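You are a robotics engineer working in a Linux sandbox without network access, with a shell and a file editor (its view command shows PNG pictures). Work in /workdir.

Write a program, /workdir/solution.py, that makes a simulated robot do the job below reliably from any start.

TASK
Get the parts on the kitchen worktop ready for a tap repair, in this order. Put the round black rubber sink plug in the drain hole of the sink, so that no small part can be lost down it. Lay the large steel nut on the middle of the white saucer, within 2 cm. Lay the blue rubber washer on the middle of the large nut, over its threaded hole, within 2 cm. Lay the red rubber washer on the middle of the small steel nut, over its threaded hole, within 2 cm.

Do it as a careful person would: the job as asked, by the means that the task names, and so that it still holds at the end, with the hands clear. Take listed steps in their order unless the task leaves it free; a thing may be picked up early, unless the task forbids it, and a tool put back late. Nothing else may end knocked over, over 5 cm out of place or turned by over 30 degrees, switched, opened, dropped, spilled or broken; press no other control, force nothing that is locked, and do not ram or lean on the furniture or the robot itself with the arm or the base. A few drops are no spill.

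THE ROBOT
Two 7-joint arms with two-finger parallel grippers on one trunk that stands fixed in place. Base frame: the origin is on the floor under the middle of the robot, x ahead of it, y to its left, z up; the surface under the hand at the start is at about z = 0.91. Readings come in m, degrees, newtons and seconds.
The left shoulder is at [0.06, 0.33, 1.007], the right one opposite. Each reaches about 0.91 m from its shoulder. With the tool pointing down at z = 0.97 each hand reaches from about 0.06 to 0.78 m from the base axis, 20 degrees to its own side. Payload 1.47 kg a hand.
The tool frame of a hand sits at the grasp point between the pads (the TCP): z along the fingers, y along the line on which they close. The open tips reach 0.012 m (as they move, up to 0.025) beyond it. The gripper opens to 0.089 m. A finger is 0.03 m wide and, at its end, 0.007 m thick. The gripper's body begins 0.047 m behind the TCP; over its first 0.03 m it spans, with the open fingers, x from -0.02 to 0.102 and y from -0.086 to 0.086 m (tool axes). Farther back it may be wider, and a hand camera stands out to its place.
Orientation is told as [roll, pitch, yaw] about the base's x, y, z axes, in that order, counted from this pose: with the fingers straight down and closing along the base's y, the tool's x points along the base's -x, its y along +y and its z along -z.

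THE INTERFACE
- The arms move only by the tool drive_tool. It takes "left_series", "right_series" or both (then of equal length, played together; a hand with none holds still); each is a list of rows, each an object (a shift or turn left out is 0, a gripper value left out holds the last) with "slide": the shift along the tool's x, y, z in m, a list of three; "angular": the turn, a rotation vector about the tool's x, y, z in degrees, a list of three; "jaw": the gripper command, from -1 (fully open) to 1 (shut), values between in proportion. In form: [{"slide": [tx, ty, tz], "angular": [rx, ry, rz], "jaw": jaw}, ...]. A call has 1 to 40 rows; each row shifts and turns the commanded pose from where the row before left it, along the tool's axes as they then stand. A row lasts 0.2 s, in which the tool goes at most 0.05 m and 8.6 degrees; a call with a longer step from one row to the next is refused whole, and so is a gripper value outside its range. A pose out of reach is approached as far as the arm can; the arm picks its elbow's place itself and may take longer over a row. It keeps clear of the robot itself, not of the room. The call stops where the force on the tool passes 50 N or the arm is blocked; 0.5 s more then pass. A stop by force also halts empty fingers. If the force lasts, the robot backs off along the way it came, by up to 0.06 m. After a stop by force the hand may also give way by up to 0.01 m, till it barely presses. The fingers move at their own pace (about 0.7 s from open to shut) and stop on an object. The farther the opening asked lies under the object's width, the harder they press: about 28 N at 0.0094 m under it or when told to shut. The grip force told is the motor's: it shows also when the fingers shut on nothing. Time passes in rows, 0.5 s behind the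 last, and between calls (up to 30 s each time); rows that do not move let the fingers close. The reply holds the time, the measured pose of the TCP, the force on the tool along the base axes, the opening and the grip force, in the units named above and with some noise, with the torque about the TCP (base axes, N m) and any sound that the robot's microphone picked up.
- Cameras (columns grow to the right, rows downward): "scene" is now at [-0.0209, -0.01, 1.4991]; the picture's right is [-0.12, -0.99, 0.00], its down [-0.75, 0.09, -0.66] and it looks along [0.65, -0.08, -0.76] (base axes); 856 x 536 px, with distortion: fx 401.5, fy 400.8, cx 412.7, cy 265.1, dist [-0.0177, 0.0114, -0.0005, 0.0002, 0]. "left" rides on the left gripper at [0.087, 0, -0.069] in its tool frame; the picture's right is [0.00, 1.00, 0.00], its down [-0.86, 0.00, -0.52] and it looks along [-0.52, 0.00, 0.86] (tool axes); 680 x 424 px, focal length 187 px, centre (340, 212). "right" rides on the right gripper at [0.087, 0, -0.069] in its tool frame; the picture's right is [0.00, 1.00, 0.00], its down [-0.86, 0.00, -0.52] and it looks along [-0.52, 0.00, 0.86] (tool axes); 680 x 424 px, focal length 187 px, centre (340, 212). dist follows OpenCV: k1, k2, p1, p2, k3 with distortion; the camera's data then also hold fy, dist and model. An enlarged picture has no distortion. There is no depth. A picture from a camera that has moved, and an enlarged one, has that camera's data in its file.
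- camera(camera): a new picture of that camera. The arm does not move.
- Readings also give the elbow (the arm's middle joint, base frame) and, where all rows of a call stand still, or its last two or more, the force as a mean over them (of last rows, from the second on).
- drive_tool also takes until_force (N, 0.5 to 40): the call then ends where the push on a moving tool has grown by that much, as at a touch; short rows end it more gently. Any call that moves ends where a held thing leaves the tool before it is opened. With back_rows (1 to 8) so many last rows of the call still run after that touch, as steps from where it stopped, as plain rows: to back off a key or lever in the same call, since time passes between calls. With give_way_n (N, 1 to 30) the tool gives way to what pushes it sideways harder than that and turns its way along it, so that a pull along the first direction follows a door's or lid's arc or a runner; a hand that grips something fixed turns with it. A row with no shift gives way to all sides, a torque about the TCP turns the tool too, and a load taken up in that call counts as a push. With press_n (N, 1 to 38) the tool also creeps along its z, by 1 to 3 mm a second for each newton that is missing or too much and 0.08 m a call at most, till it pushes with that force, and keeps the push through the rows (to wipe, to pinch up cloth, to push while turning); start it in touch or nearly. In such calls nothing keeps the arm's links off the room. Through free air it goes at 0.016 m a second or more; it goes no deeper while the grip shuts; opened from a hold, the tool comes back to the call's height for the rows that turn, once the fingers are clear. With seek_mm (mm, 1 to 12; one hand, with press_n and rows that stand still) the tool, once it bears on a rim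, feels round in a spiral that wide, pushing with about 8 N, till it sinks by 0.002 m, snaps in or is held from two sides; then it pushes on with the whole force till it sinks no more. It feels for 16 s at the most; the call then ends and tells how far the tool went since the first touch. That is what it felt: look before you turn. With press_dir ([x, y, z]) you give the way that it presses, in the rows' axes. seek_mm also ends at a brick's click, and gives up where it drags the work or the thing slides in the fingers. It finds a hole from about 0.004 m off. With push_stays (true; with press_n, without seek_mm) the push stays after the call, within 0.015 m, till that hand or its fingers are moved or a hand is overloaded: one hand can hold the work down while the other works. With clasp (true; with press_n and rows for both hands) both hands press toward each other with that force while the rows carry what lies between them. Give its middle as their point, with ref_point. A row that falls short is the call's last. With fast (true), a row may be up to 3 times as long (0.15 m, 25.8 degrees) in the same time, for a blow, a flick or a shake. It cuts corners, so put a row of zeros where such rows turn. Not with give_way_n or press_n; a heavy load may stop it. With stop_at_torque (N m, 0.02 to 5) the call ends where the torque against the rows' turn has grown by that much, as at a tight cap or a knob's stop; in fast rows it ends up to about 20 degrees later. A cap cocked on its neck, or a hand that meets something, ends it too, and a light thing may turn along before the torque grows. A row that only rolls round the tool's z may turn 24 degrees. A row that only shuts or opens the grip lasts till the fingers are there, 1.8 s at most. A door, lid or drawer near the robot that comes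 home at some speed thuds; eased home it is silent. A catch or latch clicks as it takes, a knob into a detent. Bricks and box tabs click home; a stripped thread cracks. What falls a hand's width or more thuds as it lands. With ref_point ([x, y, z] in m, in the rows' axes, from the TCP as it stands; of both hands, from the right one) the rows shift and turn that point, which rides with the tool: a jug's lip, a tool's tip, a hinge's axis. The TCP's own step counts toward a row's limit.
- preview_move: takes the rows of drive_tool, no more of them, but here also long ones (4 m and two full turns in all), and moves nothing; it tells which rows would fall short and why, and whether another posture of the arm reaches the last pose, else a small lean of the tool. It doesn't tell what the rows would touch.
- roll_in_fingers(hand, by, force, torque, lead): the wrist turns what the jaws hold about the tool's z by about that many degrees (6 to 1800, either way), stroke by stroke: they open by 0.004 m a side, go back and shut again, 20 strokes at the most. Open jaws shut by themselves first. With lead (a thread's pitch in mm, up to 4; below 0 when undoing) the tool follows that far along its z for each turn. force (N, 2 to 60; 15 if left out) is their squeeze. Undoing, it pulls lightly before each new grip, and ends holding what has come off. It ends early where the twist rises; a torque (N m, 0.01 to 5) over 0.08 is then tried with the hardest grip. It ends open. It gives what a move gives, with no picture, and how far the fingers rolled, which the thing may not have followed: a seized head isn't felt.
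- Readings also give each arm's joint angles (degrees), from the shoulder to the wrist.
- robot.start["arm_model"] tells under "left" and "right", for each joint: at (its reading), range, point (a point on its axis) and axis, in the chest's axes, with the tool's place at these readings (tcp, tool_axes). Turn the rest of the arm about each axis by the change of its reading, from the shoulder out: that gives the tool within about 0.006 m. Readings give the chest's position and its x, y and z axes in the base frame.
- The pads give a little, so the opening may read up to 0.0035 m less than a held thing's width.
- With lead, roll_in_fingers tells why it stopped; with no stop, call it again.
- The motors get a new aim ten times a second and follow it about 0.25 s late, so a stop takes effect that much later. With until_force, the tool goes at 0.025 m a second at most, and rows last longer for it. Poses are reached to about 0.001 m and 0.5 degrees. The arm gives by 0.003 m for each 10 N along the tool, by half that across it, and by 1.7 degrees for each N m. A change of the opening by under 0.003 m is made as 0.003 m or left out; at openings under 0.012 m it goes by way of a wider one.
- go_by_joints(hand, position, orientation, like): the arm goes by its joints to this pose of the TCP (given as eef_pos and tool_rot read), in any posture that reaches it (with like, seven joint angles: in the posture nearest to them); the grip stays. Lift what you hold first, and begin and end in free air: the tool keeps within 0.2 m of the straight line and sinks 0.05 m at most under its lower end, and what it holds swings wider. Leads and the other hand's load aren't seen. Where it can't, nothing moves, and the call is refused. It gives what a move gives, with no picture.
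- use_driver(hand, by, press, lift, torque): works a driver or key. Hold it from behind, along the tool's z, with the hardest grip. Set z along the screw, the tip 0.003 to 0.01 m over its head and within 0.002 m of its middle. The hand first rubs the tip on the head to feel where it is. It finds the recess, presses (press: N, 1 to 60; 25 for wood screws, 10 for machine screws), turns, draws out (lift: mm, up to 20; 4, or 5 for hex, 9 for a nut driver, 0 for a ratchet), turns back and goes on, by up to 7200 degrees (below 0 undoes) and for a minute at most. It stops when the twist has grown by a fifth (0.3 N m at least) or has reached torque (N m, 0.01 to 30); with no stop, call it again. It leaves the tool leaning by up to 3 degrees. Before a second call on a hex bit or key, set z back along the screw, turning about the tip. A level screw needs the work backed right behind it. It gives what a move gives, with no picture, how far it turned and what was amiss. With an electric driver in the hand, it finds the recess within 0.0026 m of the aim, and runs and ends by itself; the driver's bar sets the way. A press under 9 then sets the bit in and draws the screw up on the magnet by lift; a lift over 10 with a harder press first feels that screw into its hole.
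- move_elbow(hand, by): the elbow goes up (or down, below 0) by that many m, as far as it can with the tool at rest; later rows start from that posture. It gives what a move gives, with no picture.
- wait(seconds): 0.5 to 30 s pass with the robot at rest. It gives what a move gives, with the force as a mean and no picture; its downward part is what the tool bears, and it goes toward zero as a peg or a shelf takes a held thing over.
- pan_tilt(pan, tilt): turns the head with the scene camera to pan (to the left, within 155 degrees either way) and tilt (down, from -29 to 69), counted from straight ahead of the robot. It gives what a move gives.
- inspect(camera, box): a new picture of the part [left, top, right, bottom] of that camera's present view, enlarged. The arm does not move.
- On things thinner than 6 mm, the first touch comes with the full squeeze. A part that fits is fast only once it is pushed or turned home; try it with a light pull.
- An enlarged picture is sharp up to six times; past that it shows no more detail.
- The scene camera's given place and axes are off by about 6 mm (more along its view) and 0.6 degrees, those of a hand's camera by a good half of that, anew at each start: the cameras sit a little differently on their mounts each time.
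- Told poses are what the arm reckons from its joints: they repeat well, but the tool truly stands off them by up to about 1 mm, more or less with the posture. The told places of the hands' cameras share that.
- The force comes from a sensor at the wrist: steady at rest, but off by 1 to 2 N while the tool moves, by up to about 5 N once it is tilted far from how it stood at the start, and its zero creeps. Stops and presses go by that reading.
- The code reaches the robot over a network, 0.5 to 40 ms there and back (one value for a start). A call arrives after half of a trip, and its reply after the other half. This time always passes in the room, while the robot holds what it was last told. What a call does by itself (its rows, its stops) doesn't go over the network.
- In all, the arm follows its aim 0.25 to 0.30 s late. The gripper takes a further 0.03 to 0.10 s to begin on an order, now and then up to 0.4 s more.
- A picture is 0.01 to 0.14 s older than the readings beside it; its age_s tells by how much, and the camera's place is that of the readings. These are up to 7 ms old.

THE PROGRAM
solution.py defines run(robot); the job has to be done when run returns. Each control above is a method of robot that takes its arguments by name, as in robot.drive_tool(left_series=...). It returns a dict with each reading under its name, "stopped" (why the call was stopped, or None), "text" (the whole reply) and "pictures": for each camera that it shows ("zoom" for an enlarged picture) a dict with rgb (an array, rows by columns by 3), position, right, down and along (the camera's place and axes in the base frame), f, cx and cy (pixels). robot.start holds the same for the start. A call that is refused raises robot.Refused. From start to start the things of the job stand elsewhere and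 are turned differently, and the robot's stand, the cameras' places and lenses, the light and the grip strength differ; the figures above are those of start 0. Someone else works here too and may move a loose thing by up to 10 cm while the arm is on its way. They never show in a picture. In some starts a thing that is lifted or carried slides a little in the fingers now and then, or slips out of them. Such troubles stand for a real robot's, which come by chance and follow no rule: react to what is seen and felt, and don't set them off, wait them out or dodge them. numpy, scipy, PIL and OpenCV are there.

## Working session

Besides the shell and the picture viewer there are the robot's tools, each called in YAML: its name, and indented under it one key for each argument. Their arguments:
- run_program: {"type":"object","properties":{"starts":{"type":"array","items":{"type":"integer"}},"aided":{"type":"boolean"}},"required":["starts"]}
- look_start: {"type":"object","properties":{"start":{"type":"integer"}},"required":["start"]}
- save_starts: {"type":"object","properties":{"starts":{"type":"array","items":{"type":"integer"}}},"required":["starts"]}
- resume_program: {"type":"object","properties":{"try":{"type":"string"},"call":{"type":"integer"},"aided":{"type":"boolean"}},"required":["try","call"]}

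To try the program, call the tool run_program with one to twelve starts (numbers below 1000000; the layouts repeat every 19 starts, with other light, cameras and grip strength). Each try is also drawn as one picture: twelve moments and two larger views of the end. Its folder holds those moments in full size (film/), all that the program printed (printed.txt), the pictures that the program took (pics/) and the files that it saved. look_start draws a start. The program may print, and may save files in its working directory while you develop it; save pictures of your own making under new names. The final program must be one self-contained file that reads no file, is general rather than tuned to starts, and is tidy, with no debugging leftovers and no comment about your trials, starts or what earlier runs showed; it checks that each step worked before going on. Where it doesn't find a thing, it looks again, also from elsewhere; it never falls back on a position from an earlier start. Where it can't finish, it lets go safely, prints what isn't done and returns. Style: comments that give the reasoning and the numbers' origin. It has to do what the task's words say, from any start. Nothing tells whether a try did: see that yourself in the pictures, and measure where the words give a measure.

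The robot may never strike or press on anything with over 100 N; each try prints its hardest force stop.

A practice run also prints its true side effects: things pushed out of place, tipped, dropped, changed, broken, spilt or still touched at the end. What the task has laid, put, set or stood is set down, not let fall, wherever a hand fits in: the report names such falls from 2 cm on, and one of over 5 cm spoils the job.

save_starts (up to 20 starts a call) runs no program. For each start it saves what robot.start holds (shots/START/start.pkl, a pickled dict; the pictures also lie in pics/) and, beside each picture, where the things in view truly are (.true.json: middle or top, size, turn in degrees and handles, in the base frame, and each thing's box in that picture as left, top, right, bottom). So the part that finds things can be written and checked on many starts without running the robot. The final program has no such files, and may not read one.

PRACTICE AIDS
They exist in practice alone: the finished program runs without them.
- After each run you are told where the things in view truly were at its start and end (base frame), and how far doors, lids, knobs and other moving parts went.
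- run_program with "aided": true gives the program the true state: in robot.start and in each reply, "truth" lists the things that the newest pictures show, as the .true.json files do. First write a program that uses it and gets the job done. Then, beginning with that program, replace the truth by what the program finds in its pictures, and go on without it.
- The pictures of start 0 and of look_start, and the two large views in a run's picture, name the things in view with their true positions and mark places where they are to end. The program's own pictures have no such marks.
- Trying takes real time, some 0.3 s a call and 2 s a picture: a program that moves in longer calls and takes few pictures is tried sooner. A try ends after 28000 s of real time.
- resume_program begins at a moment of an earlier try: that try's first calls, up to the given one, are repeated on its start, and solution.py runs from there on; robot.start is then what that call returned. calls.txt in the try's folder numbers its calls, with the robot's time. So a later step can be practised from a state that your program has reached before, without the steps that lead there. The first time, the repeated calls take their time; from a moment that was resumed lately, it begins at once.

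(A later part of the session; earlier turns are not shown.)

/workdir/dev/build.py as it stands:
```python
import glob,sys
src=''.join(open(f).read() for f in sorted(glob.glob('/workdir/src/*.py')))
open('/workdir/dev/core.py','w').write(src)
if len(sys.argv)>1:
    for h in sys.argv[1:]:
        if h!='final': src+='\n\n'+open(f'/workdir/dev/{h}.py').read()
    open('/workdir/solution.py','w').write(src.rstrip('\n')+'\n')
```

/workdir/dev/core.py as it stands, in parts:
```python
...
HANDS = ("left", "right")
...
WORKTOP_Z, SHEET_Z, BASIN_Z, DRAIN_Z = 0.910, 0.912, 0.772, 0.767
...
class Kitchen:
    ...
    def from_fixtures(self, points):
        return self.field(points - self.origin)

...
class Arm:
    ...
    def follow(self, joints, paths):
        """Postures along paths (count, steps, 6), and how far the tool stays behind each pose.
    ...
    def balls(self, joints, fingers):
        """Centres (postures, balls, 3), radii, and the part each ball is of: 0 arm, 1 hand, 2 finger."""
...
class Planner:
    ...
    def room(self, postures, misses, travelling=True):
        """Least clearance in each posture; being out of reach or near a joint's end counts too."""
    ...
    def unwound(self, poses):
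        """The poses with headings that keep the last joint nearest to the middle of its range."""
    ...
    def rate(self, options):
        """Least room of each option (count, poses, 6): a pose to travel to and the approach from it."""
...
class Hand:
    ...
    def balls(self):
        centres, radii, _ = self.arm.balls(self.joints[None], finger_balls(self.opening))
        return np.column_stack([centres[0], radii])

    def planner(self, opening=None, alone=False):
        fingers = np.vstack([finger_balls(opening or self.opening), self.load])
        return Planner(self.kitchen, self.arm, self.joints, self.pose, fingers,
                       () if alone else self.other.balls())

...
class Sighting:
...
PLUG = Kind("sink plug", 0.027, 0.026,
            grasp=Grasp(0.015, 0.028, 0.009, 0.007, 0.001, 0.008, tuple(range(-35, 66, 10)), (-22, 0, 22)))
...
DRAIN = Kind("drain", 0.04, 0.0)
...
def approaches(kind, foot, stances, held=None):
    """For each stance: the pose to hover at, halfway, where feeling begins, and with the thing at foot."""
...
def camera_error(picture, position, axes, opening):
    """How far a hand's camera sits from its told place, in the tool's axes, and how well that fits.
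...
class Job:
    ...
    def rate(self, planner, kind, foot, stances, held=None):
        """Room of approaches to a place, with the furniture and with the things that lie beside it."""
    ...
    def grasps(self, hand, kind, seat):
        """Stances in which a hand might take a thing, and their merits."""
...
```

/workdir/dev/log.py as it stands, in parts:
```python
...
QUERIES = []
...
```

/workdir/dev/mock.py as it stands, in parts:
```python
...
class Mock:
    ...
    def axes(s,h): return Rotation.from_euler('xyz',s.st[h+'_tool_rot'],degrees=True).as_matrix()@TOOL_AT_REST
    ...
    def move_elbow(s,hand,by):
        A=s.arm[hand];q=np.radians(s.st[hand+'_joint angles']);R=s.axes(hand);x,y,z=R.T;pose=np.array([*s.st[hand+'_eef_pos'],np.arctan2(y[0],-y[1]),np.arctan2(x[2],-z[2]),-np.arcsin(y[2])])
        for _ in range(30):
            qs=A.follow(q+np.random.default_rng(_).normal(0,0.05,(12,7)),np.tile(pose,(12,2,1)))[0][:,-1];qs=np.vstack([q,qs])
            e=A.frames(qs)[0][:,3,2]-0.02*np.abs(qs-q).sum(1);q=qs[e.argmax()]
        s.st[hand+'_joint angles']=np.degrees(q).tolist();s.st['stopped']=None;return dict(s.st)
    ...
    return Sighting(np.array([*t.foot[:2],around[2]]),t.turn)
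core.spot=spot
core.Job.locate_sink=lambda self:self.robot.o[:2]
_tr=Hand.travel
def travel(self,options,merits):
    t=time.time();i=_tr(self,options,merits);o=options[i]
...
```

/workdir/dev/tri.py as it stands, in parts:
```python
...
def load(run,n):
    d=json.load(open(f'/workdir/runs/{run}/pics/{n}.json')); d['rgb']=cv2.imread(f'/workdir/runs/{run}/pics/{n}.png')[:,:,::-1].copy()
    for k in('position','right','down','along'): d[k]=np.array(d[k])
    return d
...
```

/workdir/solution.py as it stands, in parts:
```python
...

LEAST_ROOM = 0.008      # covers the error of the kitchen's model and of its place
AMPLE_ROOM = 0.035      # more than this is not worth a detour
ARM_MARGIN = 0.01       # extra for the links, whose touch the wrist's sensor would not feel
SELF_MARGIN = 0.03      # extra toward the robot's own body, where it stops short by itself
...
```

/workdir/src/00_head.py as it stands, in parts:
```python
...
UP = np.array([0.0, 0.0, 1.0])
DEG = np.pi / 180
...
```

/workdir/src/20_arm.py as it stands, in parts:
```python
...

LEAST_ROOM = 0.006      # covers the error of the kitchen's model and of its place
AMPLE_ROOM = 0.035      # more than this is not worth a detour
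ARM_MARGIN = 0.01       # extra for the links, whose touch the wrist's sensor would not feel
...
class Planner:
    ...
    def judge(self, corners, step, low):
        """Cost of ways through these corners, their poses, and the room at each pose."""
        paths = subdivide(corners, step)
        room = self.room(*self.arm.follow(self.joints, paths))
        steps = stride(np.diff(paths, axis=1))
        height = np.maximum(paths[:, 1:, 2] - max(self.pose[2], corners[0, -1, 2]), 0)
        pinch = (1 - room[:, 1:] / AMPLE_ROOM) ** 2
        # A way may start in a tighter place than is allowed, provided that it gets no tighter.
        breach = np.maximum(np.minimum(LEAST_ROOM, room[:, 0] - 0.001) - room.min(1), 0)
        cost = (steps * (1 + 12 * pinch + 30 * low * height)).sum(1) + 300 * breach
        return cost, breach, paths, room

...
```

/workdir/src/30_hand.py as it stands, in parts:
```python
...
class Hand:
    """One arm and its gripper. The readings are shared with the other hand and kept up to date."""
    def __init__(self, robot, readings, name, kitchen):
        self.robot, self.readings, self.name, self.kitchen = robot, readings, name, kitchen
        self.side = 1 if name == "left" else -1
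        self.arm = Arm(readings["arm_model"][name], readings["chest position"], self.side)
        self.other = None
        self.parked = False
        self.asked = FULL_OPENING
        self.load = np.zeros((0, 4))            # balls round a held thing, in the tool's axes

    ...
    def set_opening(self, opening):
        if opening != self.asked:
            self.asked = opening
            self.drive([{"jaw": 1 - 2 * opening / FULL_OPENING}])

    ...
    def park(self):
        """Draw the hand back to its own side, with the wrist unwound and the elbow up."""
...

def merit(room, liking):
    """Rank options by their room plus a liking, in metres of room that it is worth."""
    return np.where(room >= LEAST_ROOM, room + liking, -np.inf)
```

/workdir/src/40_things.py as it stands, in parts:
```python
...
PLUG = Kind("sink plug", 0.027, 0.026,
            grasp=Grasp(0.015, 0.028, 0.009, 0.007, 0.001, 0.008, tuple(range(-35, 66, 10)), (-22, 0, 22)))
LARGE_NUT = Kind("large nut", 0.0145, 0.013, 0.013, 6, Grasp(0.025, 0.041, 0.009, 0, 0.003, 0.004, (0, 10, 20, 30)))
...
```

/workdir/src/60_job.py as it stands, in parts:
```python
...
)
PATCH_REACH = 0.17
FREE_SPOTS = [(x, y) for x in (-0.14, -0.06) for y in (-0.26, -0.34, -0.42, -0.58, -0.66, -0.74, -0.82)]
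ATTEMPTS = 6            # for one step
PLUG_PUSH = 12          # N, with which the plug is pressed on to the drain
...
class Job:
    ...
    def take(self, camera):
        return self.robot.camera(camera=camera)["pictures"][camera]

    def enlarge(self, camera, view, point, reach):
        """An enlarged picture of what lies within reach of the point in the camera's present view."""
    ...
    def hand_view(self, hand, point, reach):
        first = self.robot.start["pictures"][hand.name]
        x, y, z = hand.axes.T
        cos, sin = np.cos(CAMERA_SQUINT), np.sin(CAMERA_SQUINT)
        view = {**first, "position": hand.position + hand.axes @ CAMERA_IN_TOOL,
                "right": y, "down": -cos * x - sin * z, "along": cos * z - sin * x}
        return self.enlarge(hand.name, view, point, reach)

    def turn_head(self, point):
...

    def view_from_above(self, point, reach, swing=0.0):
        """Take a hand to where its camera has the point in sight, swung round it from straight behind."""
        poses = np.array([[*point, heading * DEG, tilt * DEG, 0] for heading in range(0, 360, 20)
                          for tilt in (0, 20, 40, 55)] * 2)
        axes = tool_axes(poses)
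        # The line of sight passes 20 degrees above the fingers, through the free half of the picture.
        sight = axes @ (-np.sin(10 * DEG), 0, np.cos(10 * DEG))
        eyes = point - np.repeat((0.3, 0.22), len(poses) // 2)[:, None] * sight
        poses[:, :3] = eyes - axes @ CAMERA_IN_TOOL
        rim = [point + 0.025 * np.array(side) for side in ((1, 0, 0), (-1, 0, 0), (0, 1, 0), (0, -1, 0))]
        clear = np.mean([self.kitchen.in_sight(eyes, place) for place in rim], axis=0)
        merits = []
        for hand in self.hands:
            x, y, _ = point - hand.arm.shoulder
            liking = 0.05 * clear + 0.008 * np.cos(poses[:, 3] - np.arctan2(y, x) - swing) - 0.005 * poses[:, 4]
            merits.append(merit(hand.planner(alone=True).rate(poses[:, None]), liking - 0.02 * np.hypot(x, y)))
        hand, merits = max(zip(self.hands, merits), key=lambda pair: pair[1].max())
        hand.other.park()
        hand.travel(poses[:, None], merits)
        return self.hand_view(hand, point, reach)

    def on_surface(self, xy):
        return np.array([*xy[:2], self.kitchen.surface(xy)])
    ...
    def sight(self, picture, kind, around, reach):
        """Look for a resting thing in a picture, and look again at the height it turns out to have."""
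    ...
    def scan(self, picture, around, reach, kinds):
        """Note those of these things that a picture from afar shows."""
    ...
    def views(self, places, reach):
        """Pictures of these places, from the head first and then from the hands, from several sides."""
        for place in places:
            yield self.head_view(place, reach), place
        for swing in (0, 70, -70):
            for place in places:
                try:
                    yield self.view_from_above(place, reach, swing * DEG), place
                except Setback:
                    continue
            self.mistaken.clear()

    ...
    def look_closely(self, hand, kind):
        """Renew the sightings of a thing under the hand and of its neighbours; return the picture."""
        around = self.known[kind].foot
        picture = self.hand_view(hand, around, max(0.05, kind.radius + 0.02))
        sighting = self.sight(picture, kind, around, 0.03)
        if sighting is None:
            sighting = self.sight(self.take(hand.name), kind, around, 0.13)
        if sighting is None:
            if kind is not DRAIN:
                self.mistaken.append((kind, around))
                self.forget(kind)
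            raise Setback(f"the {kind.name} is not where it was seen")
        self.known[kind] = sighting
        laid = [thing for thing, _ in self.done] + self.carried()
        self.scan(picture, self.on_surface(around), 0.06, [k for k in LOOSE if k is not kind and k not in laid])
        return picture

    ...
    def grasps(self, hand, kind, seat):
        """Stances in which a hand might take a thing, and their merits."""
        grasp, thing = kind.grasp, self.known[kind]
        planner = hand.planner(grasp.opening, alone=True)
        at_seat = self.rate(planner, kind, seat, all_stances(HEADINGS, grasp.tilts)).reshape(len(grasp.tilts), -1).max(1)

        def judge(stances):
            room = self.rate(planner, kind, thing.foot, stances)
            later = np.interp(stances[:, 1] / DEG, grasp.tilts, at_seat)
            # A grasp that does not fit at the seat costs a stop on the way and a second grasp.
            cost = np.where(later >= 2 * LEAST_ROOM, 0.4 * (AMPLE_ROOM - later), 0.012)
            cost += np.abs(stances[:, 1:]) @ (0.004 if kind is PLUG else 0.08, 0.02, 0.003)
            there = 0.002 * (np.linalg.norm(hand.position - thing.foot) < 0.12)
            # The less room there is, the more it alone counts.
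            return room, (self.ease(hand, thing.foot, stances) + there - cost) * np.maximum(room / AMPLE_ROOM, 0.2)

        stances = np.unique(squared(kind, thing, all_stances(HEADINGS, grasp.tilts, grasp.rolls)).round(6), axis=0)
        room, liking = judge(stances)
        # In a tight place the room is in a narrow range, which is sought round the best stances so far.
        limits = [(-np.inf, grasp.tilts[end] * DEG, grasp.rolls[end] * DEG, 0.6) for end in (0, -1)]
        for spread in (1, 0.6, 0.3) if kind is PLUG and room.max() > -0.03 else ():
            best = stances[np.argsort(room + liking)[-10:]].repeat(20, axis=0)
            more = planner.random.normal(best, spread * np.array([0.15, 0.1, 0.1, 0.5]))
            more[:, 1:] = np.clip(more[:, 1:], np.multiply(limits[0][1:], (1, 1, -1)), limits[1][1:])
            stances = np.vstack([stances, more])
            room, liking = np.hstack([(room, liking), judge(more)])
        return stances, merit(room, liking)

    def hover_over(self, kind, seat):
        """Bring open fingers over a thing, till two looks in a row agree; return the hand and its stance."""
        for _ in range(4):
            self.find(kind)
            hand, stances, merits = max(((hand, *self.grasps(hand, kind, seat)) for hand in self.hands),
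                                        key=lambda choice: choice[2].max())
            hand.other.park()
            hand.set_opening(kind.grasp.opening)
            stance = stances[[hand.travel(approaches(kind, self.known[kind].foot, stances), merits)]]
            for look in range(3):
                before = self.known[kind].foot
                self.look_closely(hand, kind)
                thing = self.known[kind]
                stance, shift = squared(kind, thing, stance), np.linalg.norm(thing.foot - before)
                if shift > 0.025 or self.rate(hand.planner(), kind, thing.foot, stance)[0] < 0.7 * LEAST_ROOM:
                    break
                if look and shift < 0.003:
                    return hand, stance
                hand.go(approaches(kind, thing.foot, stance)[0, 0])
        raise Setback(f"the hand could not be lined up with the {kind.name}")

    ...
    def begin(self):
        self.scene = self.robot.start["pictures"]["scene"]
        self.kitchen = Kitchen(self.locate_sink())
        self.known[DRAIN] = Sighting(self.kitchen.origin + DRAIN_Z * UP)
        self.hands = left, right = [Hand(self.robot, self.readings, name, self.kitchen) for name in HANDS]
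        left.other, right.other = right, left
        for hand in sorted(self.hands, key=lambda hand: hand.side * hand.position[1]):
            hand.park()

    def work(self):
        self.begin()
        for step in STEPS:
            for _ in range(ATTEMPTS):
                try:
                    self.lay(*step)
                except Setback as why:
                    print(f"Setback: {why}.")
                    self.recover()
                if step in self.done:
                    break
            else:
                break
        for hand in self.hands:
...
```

```bash
cd /workdir && python3 - <<'EOF'
def sub(f,a,b):
    s=open(f).read(); assert a in s,(f,a); open(f,'w').write(s.replace(a,b,1))
f='src/60_job.py'
sub(f,'''        return self.enlarge(hand.name, view, point, reach)
''','''        picture = self.enlarge(hand.name, view, point, reach)
        if reach < 0.1 and not hand.holding:
            hand.camera_error = max(hand.camera_error, camera_error(picture, hand.position, hand.axes, hand.opening),
                                    key=lambda pair: pair[1])
        return {**picture, "position": picture["position"] + hand.axes @ hand.camera_error[0]}
''')
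sub(f,'''    def view_from_above(self, point, reach, swing=0.0):''','''    def go_and_see(self, point, swing=0.0):''')
sub(f,'''        return self.hand_view(hand, point, reach)

    def on_surface''','''        return hand

    def on_surface''')
sub(f,"yield self.view_from_above(place, reach, swing * DEG), place","yield self.hand_view(self.go_and_see(place, swing * DEG), place, reach), place")
sub(f,"self.sight(self.take(hand.name), kind, around, 0.13)","self.sight(self.hand_view(hand, around, 0.2), kind, around, 0.13)")
sub(f,'''        self.known[DRAIN] = Sighting(self.kitchen.origin + DRAIN_Z * UP)
''','')
sub(f,'''            hand.park()

    def work''','''            hand.park()
        self.survey()

    def survey(self):
        """Place the kitchen to a few millimetres from close by, as the hands have to pass near the tap."""
        drainer = self.on_surface(self.kitchen.origin[:2] + DRAINER)
        hand = self.go_and_see(drainer)
        hand.set_opening(PLUG.grasp.opening)
        self.hand_view(hand, hand.position + 0.015 * hand.axes[:, 2], 0.035)
        picture = self.hand_view(hand, drainer, 0.5)
        self.kitchen.origin[:2], length = spot_sink([picture], self.kitchen.origin[:2], 0.03, 0.0015)
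        self.known[DRAIN] = Sighting(self.kitchen.origin + DRAIN_Z * UP)
        self.scan(picture, drainer + (0.06, -0.06, 0), 0.2, [PLUG])

    def work''')
sub(f,"PATCH_REACH = 0.17\n","PATCH_REACH = 0.17\nDRAINER = (0.02, -0.27)\n")
sub('src/30_hand.py','''        self.load = np.zeros((0, 4)) ''','''        self.camera_error = np.zeros(3), 0.0    # and how well the fingers' outline bore it out
        self.load = np.zeros((0, 4)) ''')
sub('dev/mock.py',"core.spot=spot\n","core.spot=spot\ncore.camera_error=lambda *a:(np.zeros(3),1)\ncore.spot_sink=lambda p,*a:(p[0]['mock'].o[:2],3)\n")
EOF
cat > dev/aid.py <<'EOF'
_NAMES={'sink plug':'sink plug','large nut':'m sixteen nut','small nut':'m ten nut','blue washer':'trap washer','red washer':'hose washer','saucer':'saucer','key tag':'key tag','drain':'sink outlet'}
_ORIGIN=[]
def spot(picture, kind, around, reach):
    QUERIES.append((picture['call'], kind.name, np.array(around), reach, np.array(picture['position'])))
    t = picture['truth'].get(_NAMES[kind.name])
    if kind is DRAIN: return Sighting(np.array([*_ORIGIN[0], around[2]]))
    if t is None: return None
    p = np.array(t['centre'])
    if np.abs(p - around)[:2].max() > reach or abs(p[2] - kind.height / 2 - around[2]) > 0.02: return None
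    return Sighting(np.array([p[0], p[1], around[2]]), t['yaw'] * DEG)
def spot_sink(*a): return _ORIGIN[0], 3
def _locate(self):
    _ORIGIN.append(np.array(self.robot.T['sink outlet']['top'][:2])); return _ORIGIN[0]
Job.locate_sink = _locate
EOF
cat > dev/verb.py <<'EOF'
_travel = Hand.travel
def _tr(self, options, merits):
    i = _travel(self, options, merits); o = options[i][0]
    print('  #%d' % len(self.robot.log), self.name[0], (o[:3] - self.kitchen.origin).round(3), np.degrees(o[3:]).round(), 'm %.3f' % merits[i], file=open('verb.txt', 'a'))
    return i
Hand.travel = _tr
EOF
python3 dev/build.py log aid verb && OMP_NUM_THREADS=1 python3 dev/mock.py v 18 2>&1 | head -8
```

```text
== start 18 plug [ 0.186 -0.305  0.145]
    right [-0.305 -1.145  1.1  ] [0. 0. 0.] merit 0.0277 n 13 q [ 12. -55.  13. 135.  11.  99.  22.] 0.9s
    left [-0.305 -0.425  1.02 ] [0. 0. 0.] merit 0.041 n 78 q [-12. -54. -26. 145. -20.  86. -26.] 0.1s
    left [-0.054 -0.332  1.034] [40. 20.  0.] merit 0.0793 n 43 q [-16. -11. -16. 124.  -7.  47.  11.] 0.1s
    left [-0.021 -0.403  1.034] [20. 20.  0.] merit 0.0795 n 46 q [-10. -12. -15. 125.  -2.  47.  -4.] 0.0s
    left [ 0.164 -0.452  1.013] [80. 55.  0.] merit 0.0696 n 9 q [ -1.  27.   3.  87. -61.  70. 107.] 0.1s
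    left [ 0.193 -0.326  0.991] [22.  8. 22.] merit 0.0031 n 7 q [-19.  55.   9.  35. -30.  85.   7.] 0.5s
    left [-0.061 -0.261  0.995] [54.  8.  0.] merit 0.0378 n 52 q [-42.   6.   2. 107.  -2.  59.  15.] 0.6s
```

run_program:
  starts: [18]
  aided: true

```text
start 18: the program ran to its end; ended at 43 s after 13 calls; force stops 0; side effects: none; picture: runs/011_start18/film.png
truly, at the start (base frame, m): sink plug middle [0.711, 0.64, 0.925], turned 126.0 degrees; sink outlet top [0.525, 0.945, 0.767], turned -90.0 degrees; m sixteen nut middle [0.369, 0.414, 0.916], turned 80.0 degrees; saucer middle [0.553, 0.377, 0.919], turned 63.0 degrees; trap washer middle [0.443, 0.339, 0.911], turned 31.0 degrees; hose washer middle [0.469, 0.097, 0.911], turned 93.0 degrees; m ten nut middle [0.54, 0.106, 0.914], turned 86.0 degrees; key tag middle [0.412, 0.19, 0.911], turned 0.0 degrees; kettle lid middle [0.661, -0.039, 1.136], turned to -0.0 degrees (shut 0.0, open 82.0); kettle switch middle [0.58, -0.107, 0.948], turned to 0.0 degrees (shut 0.0, open 14.0); kettle middle [0.666, -0.064, 1.03], turned -78.0 degrees; tap lever middle [0.623, 0.626, 1.064], turned to -0.0 degrees (shut 0.0, open 28.0); kettle base middle [0.66, -0.035, 0.921], turned -78.0 degrees; dishwasher start key middle [0.248, 0.285, 0.815], slid to -0.0 (shut 0.0, open 0.003); cutlery drawer middle [0.448, -0.14, 0.797], slid to 0.0 (shut 0.0, open 0.42); dish cloth middle [0.608, 0.705, 0.997], its own corners [[0.633, 0.67, 0.944], [0.598, 0.756, 0.957], [0.579, 0.751, 0.958], [0.611, 0.664, 0.945]], 20% lying open
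truly, at the end (base frame, m): sink plug middle [0.711, 0.64, 0.925], turned 126.0 degrees; sink outlet top [0.525, 0.945, 0.767], turned -90.0 degrees; m sixteen nut middle [0.369, 0.414, 0.916], turned 80.0 degrees; saucer middle [0.553, 0.377, 0.919], turned 63.0 degrees; trap washer middle [0.443, 0.339, 0.911], turned 31.0 degrees; hose washer middle [0.469, 0.097, 0.911], turned 93.0 degrees; m ten nut middle [0.54, 0.106, 0.914], turned 86.0 degrees; dishwasher start key middle [0.248, 0.285, 0.815], slid to -0.0 (shut 0.0, open 0.003); cutlery drawer middle [0.448, -0.14, 0.797], slid to 0.0 (shut 0.0, open 0.42); key tag middle [0.412, 0.19, 0.911], turned 0.0 degrees; kettle switch middle [0.58, -0.107, 0.948], turned to 0.0 degrees (shut 0.0, open 14.0); tap lever middle [0.623, 0.626, 1.064], turned to -0.0 degrees (shut 0.0, open 28.0); dish cloth middle [0.608, 0.705, 0.997], its own corners [[0.633, 0.67, 0.944], [0.598, 0.756, 0.957], [0.579, 0.751, 0.958], [0.611, 0.664, 0.945]], 20% lying open
truly, parts that move: kettle lid turns from 0 (shut) to 82 (open) degrees: -0 at the start, -0 to -0 on the way, -0 at the end; kettle switch turns from 0 (shut) to 14 (open) degrees: 0 at the start, 0 to 0 on the way, 0 at the end; tap lever turns from 0 (shut) to 28 (open) degrees: -0 at the start, -0 to -0 on the way, -0 at the end; dishwasher start key slides from 0 (shut) to 3 (open) mm: -0 at the start, -0 to -0 on the way, -0 at the end; cutlery drawer slides from 0 (shut) to 420 (open) mm: 0 at the start, 0 to 0 on the way, 0 at the end
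Setback: no clear way for the left hand.
Setback: no clear way for the left hand.
Setback: no clear way for the left hand.
Setback: no clear way for the left hand.
Setback: no clear way for the left hand.
Setback: no clear way for the left hand.
Not done: the sink plug is not on the drain.
Not done: the large nut is not on the saucer.
Not done: the blue washer is not on the large nut.
Not done: the red washer is not on the small nut.
cpu 6 wall 44
```

```bash
cd /workdir && cat runs/011_start18/verb.txt; cat runs/011_start18/calls.txt | cut -c1-150; python3 - <<'EOF'
import pickle,numpy as np
L=pickle.load(open('runs/011_start18/log.pkl','rb'))['log']
for i,(n,a,r) in enumerate(L):
    if 'left_eef_pos' in r: print(i,n,np.round(r['left_eef_pos'],3),np.round(r['left_joint angles']),np.round(r['right_joint angles']))
EOF
```

```text
  #4 r [-0.305 -1.145  1.1  ] [0. 0. 0.] m 0.028
  #7 l [-0.305 -0.425  1.02 ] [0. 0. 0.] m 0.041
  #9 l [-0.054 -0.332  1.034] [40. 20.  0.] m 0.079
  #13 l [-0.305 -0.425  1.02 ] [0. 0. 0.] m 0.041
1 8.9 s drive_tool
2 19.3 s drive_tool
3 23.2 s drive_tool
4 24.2 s move_elbow
5 28.9 s drive_tool
6 30.3 s drive_tool
7 31.6 s move_elbow
8 34.7 s drive_tool
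9 35.8 s drive_tool
10 35.8 s inspect
11 36.1 s inspect
12 42.0 s drive_tool
13 42.8 s move_elbow
0 start [0.357 0.44  1.128] [-54. -33.  22. 118.  12.  93. 146.] [  47.    8.    4.   86.   -1.   86. -128.]
1 drive_tool [0.357 0.44  1.128] [-54. -33.  22. 118.  12.  93. 146.] [ 61.  17.  12.  69.  -6. 102. -90.]
2 drive_tool [0.357 0.44  1.128] [-54. -33.  22. 118.  12.  93. 146.] [ 56. -44.   8. 133.   2.  87. -67.]
3 drive_tool [0.357 0.44  1.128] [-54. -33.  22. 118.  12.  93. 146.] [ 12. -55.  13. 135.  11.  99.  22.]
4 move_elbow [0.356 0.44  1.128] [-54. -33.  22. 118.  12.  93. 146.] [ 24. -53.   8. 135.   6.  98.  29.]
5 drive_tool [0.242 0.507 1.036] [-18. -48. -18. 142. -13.  85.  -0.] [ 24. -53.   8. 135.   6.  98.  29.]
6 drive_tool [0.22  0.521 1.02 ] [-12. -53. -26. 145. -20.  86. -26.] [ 24. -53.   8. 135.   6.  98.  29.]
7 move_elbow [0.22  0.521 1.02 ] [-42. -47.  -6. 146.  -4.  81. -45.] [ 24. -53.   8. 135.   6.  98.  29.]
8 drive_tool [0.47  0.613 1.034] [-45. -11.  11. 124.   0.  47.   5.] [ 24. -53.   8. 135.   6.  98.  29.]
9 drive_tool [0.47  0.613 1.034] [-45. -11.  11. 124.   0.  47.   6.] [ 24. -53.   8. 135.   6.  98.  29.]
12 drive_tool [0.22  0.521 1.02 ] [-43. -47.  -5. 146.  -4.  81. -46.] [ 24. -53.   8. 135.   6.  98.  29.]
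13 move_elbow [0.22  0.521 1.02 ] [-43. -47.  -5. 146.  -4.  81. -46.] [ 24. -53.   8. 135.   6.  98.  29.]
```

```bash
cd /workdir && cat > dev/x.py <<'EOF'
import sys; sys.path.insert(0,'/workdir/dev')
from mock import *
import pickle
L=pickle.load(open('runs/011_start18/log.pkl','rb'))['log']
m=Mock(18); m.st.update({k:v for k,v in L[9][2].items() if k!='pictures'})
j=Job(m); j.readings.update(m.st); j.kitchen=m.K
j.hands=l,r=[Hand(m,j.readings,n,j.kitchen) for n in HANDS]; l.other,r.other=r,l
j.known[PLUG]=m.things[PLUG]
import core
core.merit=lambda room,liking:room+liking
def explain(P,opt):
    opt=P.unwound(opt[None]); way=np.linspace(P.pose,opt[:,0],16,axis=1)
    q,ms=P.arm.follow(P.joints,np.concatenate([way,opt],1)); q=q[0,16:]
    c,rad,parts=P.arm.balls(q,P.fingers); d=P.kitchen.from_fixtures(c)-rad
    for k in range(4):
        print('   q',np.degrees(q[k]).round(),'miss',ms[0,16+k].round(4),[(p,d[k,parts==p].min().round(4),(c[k,parts==p][d[k,parts==p].argmin()]-P.kitchen.origin).round(3).tolist()) for p in (0,1,2)])
for t in range(3):
    st,me=j.grasps(l,PLUG,m.o); P=l.planner(.028,alone=True); room=j.rate(P,PLUG,j.known[PLUG].foot,st)
    for i in np.argsort(-room)[:1]:
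        print(np.degrees(st[i,:3]).round(),st[i,3].round(2),room[i].round(4)); explain(P,approaches(PLUG,j.known[PLUG].foot,st[[i]])[0])
    break
for i in np.argsort(-room[:792])[:8]: print(np.degrees(st[i,:3]).round(),room[i].round(4))
EOF
OMP_NUM_THREADS=1 python3 dev/x.py
```

```text
[23.  9. 22.] -0.45 0.0059
   q [-21.  53.  13.  39. -34.  84.   9.] miss 0.0 [(0, np.float64(0.052), [0.193, -0.393, 1.144]), (1, np.float64(0.0104), [0.182, -0.329, 1.066]), (2, np.float64(0.0154), [0.177, -0.307, 1.051])]
   q [-22.  53.  13.  42. -34.  81.  10.] miss 0.0005 [(0, np.float64(0.0418), [0.193, -0.386, 1.128]), (1, np.float64(0.0094), [0.182, -0.322, 1.05]), (2, np.float64(0.0173), [0.177, -0.3, 1.034])]
   q [-23.  53.  13.  45. -34.  78.  11.] miss 0.0004 [(0, np.float64(0.0332), [0.193, -0.379, 1.111]), (1, np.float64(0.006), [0.186, -0.337, 1.062]), (2, np.float64(0.0204), [0.177, -0.293, 1.018])]
   q [-23.  53.  13.  46. -34.  77.  11.] miss 0.0001 [(0, np.float64(0.0305), [0.193, -0.379, 1.106]), (1, np.float64(0.0059), [0.186, -0.337, 1.057]), (2, np.float64(0.0204), [0.177, -0.293, 1.013])]
[15.  5. 22.] 0.0001
[30. 15. 22.] -0.0032
[225. -25. -22.] -0.005
[45. 25. 22.] -0.005
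[180.  -5. -22.] -0.0054
[75. 65. 22.] -0.0065
[330. -15.  22.] -0.008
[315. -25.  22.] -0.0088
```

```bash
cd /workdir && python3 - <<'EOF'
def sub(f,a,b):
    s=open(f).read(); assert a in s,(f,a); open(f,'w').write(s.replace(a,b,1))
sub('src/40_things.py','(-22, 0, 22)','(-25, 0, 25)')
sub('src/20_arm.py','LEAST_ROOM = 0.006      # covers the error of the kitchen\'s model and of its place\n','LEAST_ROOM = 0.008      # covers the error of the kitchen\'s model and of its place\nTIGHT_ROOM = 0.002      # has to do for a grasp that cannot be had with more; the hand feels its way\n')
sub('src/20_arm.py','''        # A way may start in a tighter place than is allowed, provided that it gets no tighter.
        breach = np.maximum(np.minimum(LEAST_ROOM, room[:, 0] - 0.001) - room.min(1), 0)
''','''        # A way may start or end in a tighter place than is allowed, provided that it gets no tighter.
        least = np.minimum(room[:, 0], np.maximum(room[:, -1], TIGHT_ROOM)) - 0.001
        breach = np.maximum(np.minimum(LEAST_ROOM, least) - room.min(1), 0)
''')
sub('src/30_hand.py','def merit(room, liking):','def merit(room, liking, least=LEAST_ROOM):')
sub('src/30_hand.py','room >= LEAST_ROOM, room','room >= least, room')
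sub('src/60_job.py','return stances, merit(room, liking)','return stances, merit(room, liking, TIGHT_ROOM)')
sub('src/60_job.py','[0] < 0.7 * LEAST_ROOM:','[0] < min(LEAST_ROOM, merits.max()):')
sub('src/60_job.py','later >= 2 * LEAST_ROOM','later >= 1.5 * LEAST_ROOM')
sub('dev/mock.py','-0.02*np.abs(qs-q).sum(1)','-0.002*np.abs(qs-q).sum(1)')
EOF
python3 dev/build.py log aid verb && OMP_NUM_THREADS=1 python3 dev/mock.py v 18 2>&1 | head -9
```

```text
== start 18 plug [ 0.186 -0.305  0.145]
    right [-0.305 -1.145  1.1  ] [0. 0. 0.] merit 0.0277 n 10 q [ 12. -55.  13. 135.  11.  99.  22.] 0.9s
    left [-0.305 -0.425  1.02 ] [0. 0. 0.] merit 0.041 n 78 q [-12. -54. -26. 145. -20.  86. -26.] 0.1s
    left [-0.054 -0.332  1.034] [40. 20.  0.] merit 0.0793 n 42 q [-53. -11.  18. 124.   2.  47.   4.] 0.1s
    left [-0.021 -0.403  1.034] [20. 20.  0.] merit 0.0795 n 44 q [-46. -12.  18. 125.   9.  47. -12.] 0.1s
    left [ 0.164 -0.452  1.013] [80. 55.  0.] merit 0.0696 n 9 q [-27.  33.  39.  86. -77.  83. 110.] 0.1s
    left [ 0.191 -0.33   0.991] [202.  -9. -25.] merit 0.004 n 193 q [ -34.   63.   67.   38.  -82.   99. -163.] 3.2s
    left [-0.065 -0.258  0.996] [156.  -9.   0.] merit 0.0349 n 25 q [-174.  -16.  123.  101.   23.   69.   98.] 2.6s
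    left [-0.063 -0.286  0.984] [83. 36.  0.] merit 0.0241 n 815 q [-153.    6.  124.  126.  -50.   46.   85.] 0.1s
```

run_program:
  starts: [18]
  aided: true

```text
start 18: the program ran to its end; ended at 208 s after 153 calls; force stops 0; side effects: none; picture: runs/012_start18/film.png
truly, at the start (base frame, m): sink plug middle [0.711, 0.64, 0.925], turned 126.0 degrees; sink outlet top [0.525, 0.945, 0.767], turned -90.0 degrees; m sixteen nut middle [0.369, 0.414, 0.916], turned 80.0 degrees; saucer middle [0.553, 0.377, 0.919], turned 63.0 degrees; trap washer middle [0.443, 0.339, 0.911], turned 31.0 degrees; hose washer middle [0.469, 0.097, 0.911], turned 93.0 degrees; m ten nut middle [0.54, 0.106, 0.914], turned 86.0 degrees; key tag middle [0.412, 0.19, 0.911], turned 0.0 degrees; kettle lid middle [0.661, -0.039, 1.136], turned to -0.0 degrees (shut 0.0, open 82.0); kettle switch middle [0.58, -0.107, 0.948], turned to 0.0 degrees (shut 0.0, open 14.0); kettle middle [0.666, -0.064, 1.03], turned -78.0 degrees; tap lever middle [0.623, 0.626, 1.064], turned to -0.0 degrees (shut 0.0, open 28.0); kettle base middle [0.66, -0.035, 0.921], turned -78.0 degrees; dishwasher start key middle [0.248, 0.285, 0.815], slid to -0.0 (shut 0.0, open 0.003); cutlery drawer middle [0.448, -0.14, 0.797], slid to 0.0 (shut 0.0, open 0.42); dish cloth middle [0.608, 0.705, 0.997], its own corners [[0.633, 0.67, 0.944], [0.598, 0.756, 0.957], [0.579, 0.751, 0.958], [0.611, 0.664, 0.945]], 20% lying open
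truly, at the end (base frame, m): sink plug middle [0.526, 0.947, 0.78], turned 137.0 degrees; sink outlet top [0.525, 0.945, 0.767], turned -90.0 degrees; m sixteen nut middle [0.553, 0.377, 0.921], turned 47.0 degrees; saucer middle [0.553, 0.377, 0.919], turned 63.0 degrees; trap washer middle [0.552, 0.376, 0.929], turned 40.0 degrees; hose washer middle [0.54, 0.105, 0.919], turned 116.0 degrees; m ten nut middle [0.54, 0.106, 0.914], turned 86.0 degrees; dishwasher start key middle [0.248, 0.285, 0.815], slid to -0.0 (shut 0.0, open 0.003); cutlery drawer middle [0.448, -0.14, 0.797], slid to 0.0 (shut 0.0, open 0.42); key tag middle [0.412, 0.19, 0.911], turned 0.0 degrees; kettle switch middle [0.58, -0.107, 0.948], turned to 0.0 degrees (shut 0.0, open 14.0); tap lever middle [0.623, 0.626, 1.064], turned to -0.0 degrees (shut 0.0, open 28.0); dish cloth middle [0.608, 0.705, 0.997], its own corners [[0.633, 0.67, 0.944], [0.598, 0.756, 0.957], [0.579, 0.751, 0.958], [0.611, 0.664, 0.945]], 20% lying open
truly, parts that move: kettle lid turns from 0 (shut) to 82 (open) degrees: -0 at the start, -0 to -0 on the way, -0 at the end; kettle switch turns from 0 (shut) to 14 (open) degrees: 0 at the start, 0 to 0 on the way, 0 at the end; tap lever turns from 0 (shut) to 28 (open) degrees: -0 at the start, -0 to -0 on the way, -0 at the end; dishwasher start key slides from 0 (shut) to 3 (open) mm: -0 at the start, -0 to -0 on the way, -0 at the end; cutlery drawer slides from 0 (shut) to 420 (open) mm: 0 at the start, 0 to 0 on the way, 0 at the end; dishwasher door turns from 0 (shut) to 89 (open) degrees: 0 at the start, 0 to 0 on the way, 0 at the end; portion drawer slides from 0 (shut) to 420 (open) mm: 0 at the start, 0 to 0 on the way, 0 at the end
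Setback: no clear way for the left hand.
The sink plug is on the drain, 0.002 m from its middle.
The large nut is on the saucer, 0.000 m from its middle.
Setback: the fingers missed the blue washer.
The blue washer is on the large nut, 0.001 m from its middle.
Setback: the fingers missed the red washer.
The red washer is on the small nut, 0.001 m from its middle.
cpu 16 wall 248
```

```bash
cd /workdir && cat > dev/calls.py <<'EOF'
import pickle,sys,glob,numpy as np
np.set_printoptions(suppress=True,linewidth=200)
d=glob.glob(f'/workdir/runs/{sys.argv[1]}*')[0]
L=pickle.load(open(d+'/log.pkl','rb'))['log']
a,b=(int(sys.argv[2]),int(sys.argv[3])) if len(sys.argv)>2 else (0,len(L))
for i,(n,ar,r) in list(enumerate(L))[a:b+1]:
    h='left' if 'left_series' in ar or ar.get('hand')=='left' else 'right'
    if n in('drive_tool','move_elbow'):
        rows=ar.get(h+'_series',[])
        print(i,'%.0f'%r['t'],h[0],len(rows),('jaw' if rows and 'jaw' in rows[0] else ar.get('until_force','')),np.round(r[h+'_eef_pos'],4),np.round(r[h+'_tool_rot']),'q',np.round(r[h+'_joint angles']).astype(int),'w',r[h+'_width'],'F',np.round(r[h+'_force'],1),(r['stopped'] or '')[:40],r.get('sound',''))
    else: print(i,n,{k:(np.round(v) if k!='camera' else v) for k,v in ar.items()})
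EOF
cat runs/012_start18/verb.txt; python3 dev/calls.py 012 8 62
```

```text
  #4 r [-0.305 -1.145  1.1  ] [0. 0. 0.] m 0.028
  #7 l [-0.305 -0.425  1.02 ] [0. 0. 0.] m 0.041
  #9 l [-0.054 -0.332  1.034] [40. 20.  0.] m 0.079
  #16 l [ 0.193 -0.33   0.991] [27. 15. 25.] m 0.004
  #28 l [-0.062 -0.345  0.997] [66. 15.  0.] m 0.037
  #35 l [-0.067 -0.353  0.988] [60. 15.  0.] m 0.038
  #47 l [-0.032 -0.018  0.843] [30. 15.  0.] m 0.036
  #62 l [-0.156 -0.531  0.979] [50.  0.  0.] m 0.038
  #72 l [ 0.007 -0.575  0.984] [18.  0.  0.] m 0.038
  #83 l [-0.082 -0.606  0.976] [0. 0. 0.] m 0.038
  #94 l [-0.082 -0.606  0.976] [0. 0. 0.] m 0.040
  #104 l [ 0.006 -0.57   0.993] [6. 0. 0.] m 0.038
  #119 l [-0.056 -0.848  0.976] [345.   0.   0.] m 0.038
  #130 l [-0.056 -0.848  0.976] [330.   0.   0.] m 0.040
  #133 l [-0.039 -0.792  0.976] [330.   0.   0.] m 0.040
  #143 l [-0.007 -0.839  0.984] [0. 0. 0.] m 0.038
  #153 l [-0.305 -0.425  1.02 ] [0. 0. 0.] m 0.041
8 35 l 12  [0.471  0.6132 1.0349] [   0.   20. -140.] q [-44 -11  10 124   0  47   6] w 0.0888 F [0.7 0.6 0.6]  
9 36 l 1 jaw [0.471  0.613  1.0347] [   0.   20. -140.] q [-44 -11   9 124   0  47   6] w 0.0277 F [0.2 0.5 0.2]  
10 inspect {'camera': 'left', 'box': array([274, 220, 402, 300])}
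11 inspect {'camera': 'left', 'box': array([  0,   0, 680, 424])}
12 40 l 6  [0.5024 0.5199 1.041 ] [ -17.   23. -173.] q [-39 -19  18 133  -8  39  -5] w 0.0277 F [0.4 0.6 0.6]  
13 42 l 6  [0.6526 0.496  1.0145] [  -7.   21. -163.] q [-35  13  24 101 -20  48  17] w 0.0277 F [0.2 0.1 0.8]  
14 44 l 6  [0.7139 0.5805 1.0747] [-33.  20. 176.] q [-28  25  18  80 -42  54   7] w 0.0277 F [0.4 0.2 0.4]  
15 48 l 12 10 [0.7176 0.6148 0.9907] [ -26.   14. -159.] q [-23  45  15  55 -40  75  20] w 0.0277 F [ 0.5 -0.2  0.7]  
16 inspect {'camera': 'left', 'box': array([288, 178, 418, 259])}
17 49 l 1 10 [0.7183 0.6157 0.9922] [ -26.   14. -159.] q [-23  45  15  54 -40  75  20] w 0.0277 F [ 0.4 -0.1  0.6]  
18 inspect {'camera': 'left', 'box': array([290, 179, 418, 259])}
19 51 l 4 10 [0.7187 0.6316 0.9595] [ -26.   13. -160.] q [-25  47  15  56 -40  71  20] w 0.0277 F [ 0.3 -0.3  1. ]  
20 53 l 6 2.5 [0.7188 0.6317 0.9519] [ -26.   13. -160.] q [-25  47  14  57 -40  70  20] w 0.0277 F [0.5 0.1 1.2] stopped in row 5 (left hand): the force  
21 54 l 1 10 [0.7197 0.6317 0.9526] [ -26.   14. -159.] q [-24  47  14  57 -40  70  21] w 0.0277 F [ 0.6 -0.1  0.4]  
22 55 l 1 jaw [0.7197 0.6326 0.9548] [ -26.   14. -159.] q [-24  47  14  57 -40  70  20] w 0.0172 F [0.8 0.4 3. ]  
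23 55 l 1 10 [0.7185 0.6321 0.9578] [ -26.   13. -159.] q [-24  48  14  56 -40  71  20] w 0.0158 F [0.3 0.2 1.7]  
24 58 l 4 10 [0.7182 0.6142 0.9905] [ -26.   14. -159.] q [-23  45  14  55 -39  74  20] w 0.0158 F [ 0.5 -0.2  0.4]  
25 65 l 15 10 [0.6788 0.5007 1.0325] [ -12.   24. -162.] q [-30  17  22  94 -28  50  24] w 0.0158 F [0.7 0.5 0.5]  
26 68 l 10  [0.4658 0.5535 1.0023] [ -10.   28. -116.] q [-38 -12  18 130 -30  51  63] w 0.0158 F [ 0.7 -0.2  0.3]  
27 69 l 3  [0.4638 0.6002 0.9977] [  -0.   16. -114.] q [-39  -7   8 124 -10  51  41] w 0.0158 F [ 0.2 -0.1 -0.3]  
28 70 l 2 10 [0.4642 0.6047 0.9785] [   0.   15. -114.] q [-39  -5   8 125 -10  49  40] w 0.0158 F [0.5 0.1 0.3]  
29 71 l 2 10 [0.4665 0.608  0.9621] [   0.   15. -114.] q [-39  -4   7 126 -11  46  41] w 0.0158 F [0.5 0.1 0.3]  
30 72 l 4 2.5 [0.4669 0.6077 0.9615] [   0.   15. -114.] q [-39  -4   7 126 -11  46  41] w 0.0155 F [0.7 0.1 0.3] stopped in row 3 (left hand): the force  
31 73 l 1 jaw [0.4666 0.6085 0.9614] [  -0.   15. -114.] q [-39  -3   8 126 -12  46  42] w 0.0284 F [0.3 0.1 0.5]  
32 74 l 1 10 [0.4664 0.6086 0.9626] [   0.   15. -114.] q [-39  -4   7 126 -11  46  41] w 0.0284 F [0.4 0.3 0.3]  
33 76 l 4 10 [0.463  0.5994 0.9958] [   0.   15. -114.] q [-38  -7   8 124 -10  51  41] w 0.0284 F [0.3 0.2 0. ]  
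34 77 l 1  [0.4578 0.5923 0.9881] [  -0.   15. -120.] q [-38  -9   7 127  -9  49  34] w 0.0284 F [0.5 0.3 0.1]  
35 inspect {'camera': 'left', 'box': array([270, 168, 414, 258])}
36 78 l 1 10 [0.4582 0.5902 0.9884] [   0.   15. -120.] q [-38  -9   7 127  -8  49  34] w 0.0284 F [0.3 0.6 0.3]  
37 inspect {'camera': 'left', 'box': array([270, 167, 413, 257])}
38 81 l 4 10 [0.4632 0.5976 0.9528] [   0.   15. -120.] q [-38  -5   6 129  -9  43  34] w 0.0284 F [0.3 0.  0.4]  
39 82 l 6 2.5 [0.4633 0.5985 0.9469] [   0.   15. -120.] q [-38  -4   6 130 -10  42  35] w 0.0284 F [0.5 0.  0.3] stopped in row 5 (left hand): the force  
40 83 l 1 10 [0.4634 0.5983 0.9477] [  -0.   15. -120.] q [-38  -4   6 129 -10  42  36] w 0.0284 F [0.7 0.  0.4]  
41 84 l 1 jaw [0.4634 0.5982 0.9477] [  -0.   15. -120.] q [-38  -4   6 129 -10  42  36] w 0.0149 F [0.6 0.1 0.4]  
42 85 l 1 10 [0.4633 0.5984 0.9529] [   0.   15. -120.] q [-38  -5   6 129 -10  43  35] w 0.0149 F [ 0.4  0.  -0.3]  
43 87 l 4 10 [0.4588 0.59   0.9885] [  -0.   15. -120.] q [-37  -9   6 127  -9  49  35] w 0.0149 F [ 0.5  0.1 -0.2]  
44 89 l 6  [0.4451 0.7394 1.0126] [   0.   18. -132.] q [-43   4  -4 111   0  48   2] w 0.0149 F [0.2 0.3 0.2]  
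45 91 l 5  [0.4337 0.8545 0.9563] [   1.   19. -137.] q [-51  21  -6  97  10  43 -19] w 0.0149 F [0.4 0.2 0. ]  
46 93 l 6  [0.493  0.9265 0.8423] [   0.   15. -150.] q [-55  52  -2  64  10  51 -31] w 0.0149 F [ 0.2  0.7 -0.6]  
47 inspect {'camera': 'left', 'box': array([243, 129, 429, 245])}
48 inspect {'camera': 'left', 'box': array([243, 129, 429, 245])}
49 94 l 4 10 [0.5163 0.9392 0.8254] [  -0.   15. -150.] q [-54  61  -2  50   9  55 -29] w 0.0149 F [ 0.4  0.3 -0.3]  
50 96 l 2 10 [0.5198 0.9431 0.8085] [  -0.   15. -150.] q [-54  65  -2  47   9  55 -29] w 0.0149 F [0.2 0.  0. ]  
51 97 l 4 2.5 [0.5202 0.9435 0.8027] [  -0.   15. -150.] q [-54  66  -2  47   9  54 -29] w 0.0149 F [0.6 0.5 0.5] stopped in row 4 (left hand): the force  
52 98 l 3 12 [0.5204 0.9439 0.8025] [  -0.   15. -150.] q [-54  65  -2  47  10  54 -29] w 0.0149 F [-1.8 -2.8  8.2]  
53 100 l 1 jaw [0.5204 0.9439 0.8024] [  -0.   15. -150.] q [-54  65  -2  47  10  54 -29] w 0.0281 F [0.4 0.3 0. ]  
54 101 l 1 10 [0.519  0.9419 0.8015] [   0.   15. -150.] q [-54  65  -2  47  10  54 -29] w 0.0281 F [-0.6 -0.5  2.6]  
55 103 l 5 10 [0.5123 0.9377 0.8412] [   0.   15. -150.] q [-54  59  -2  52  10  56 -30] w 0.0281 F [ 0.3  0.2 -0.1]  
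56 inspect {'camera': 'left', 'box': array([264, 168, 410, 259])}
57 inspect {'camera': 'scene', 'box': array([365, 244, 559, 365])}
58 104 l 1 jaw [0.5125 0.9378 0.8415] [   0.   15. -150.] q [-54  59  -2  51  10  56 -30] w 0.0409 F [ 0.4  0.3 -0.3]  
59 107 l 7  [0.435  0.8509 0.9887] [   3.   11. -145.] q [-54  26  -4  81  10  64 -26] w 0.0409 F [ 0.1  0.  -0.6]  
60 109 l 6  [0.4163 0.6946 1.0055] [   3.    6. -132.] q [-43   2  -4 110   4  63   0] w 0.0409 F [ 0.1  0.2 -0.5]  
61 111 l 11  [0.3684 0.4138 0.9813] [   0.   -0. -130.] q [-32 -32  14 143   8  68  27] w 0.0409 F [ 0.1  0.1 -0.3]  
62 inspect {'camera': 'left', 'box': array([283, 172, 403, 246])}
```

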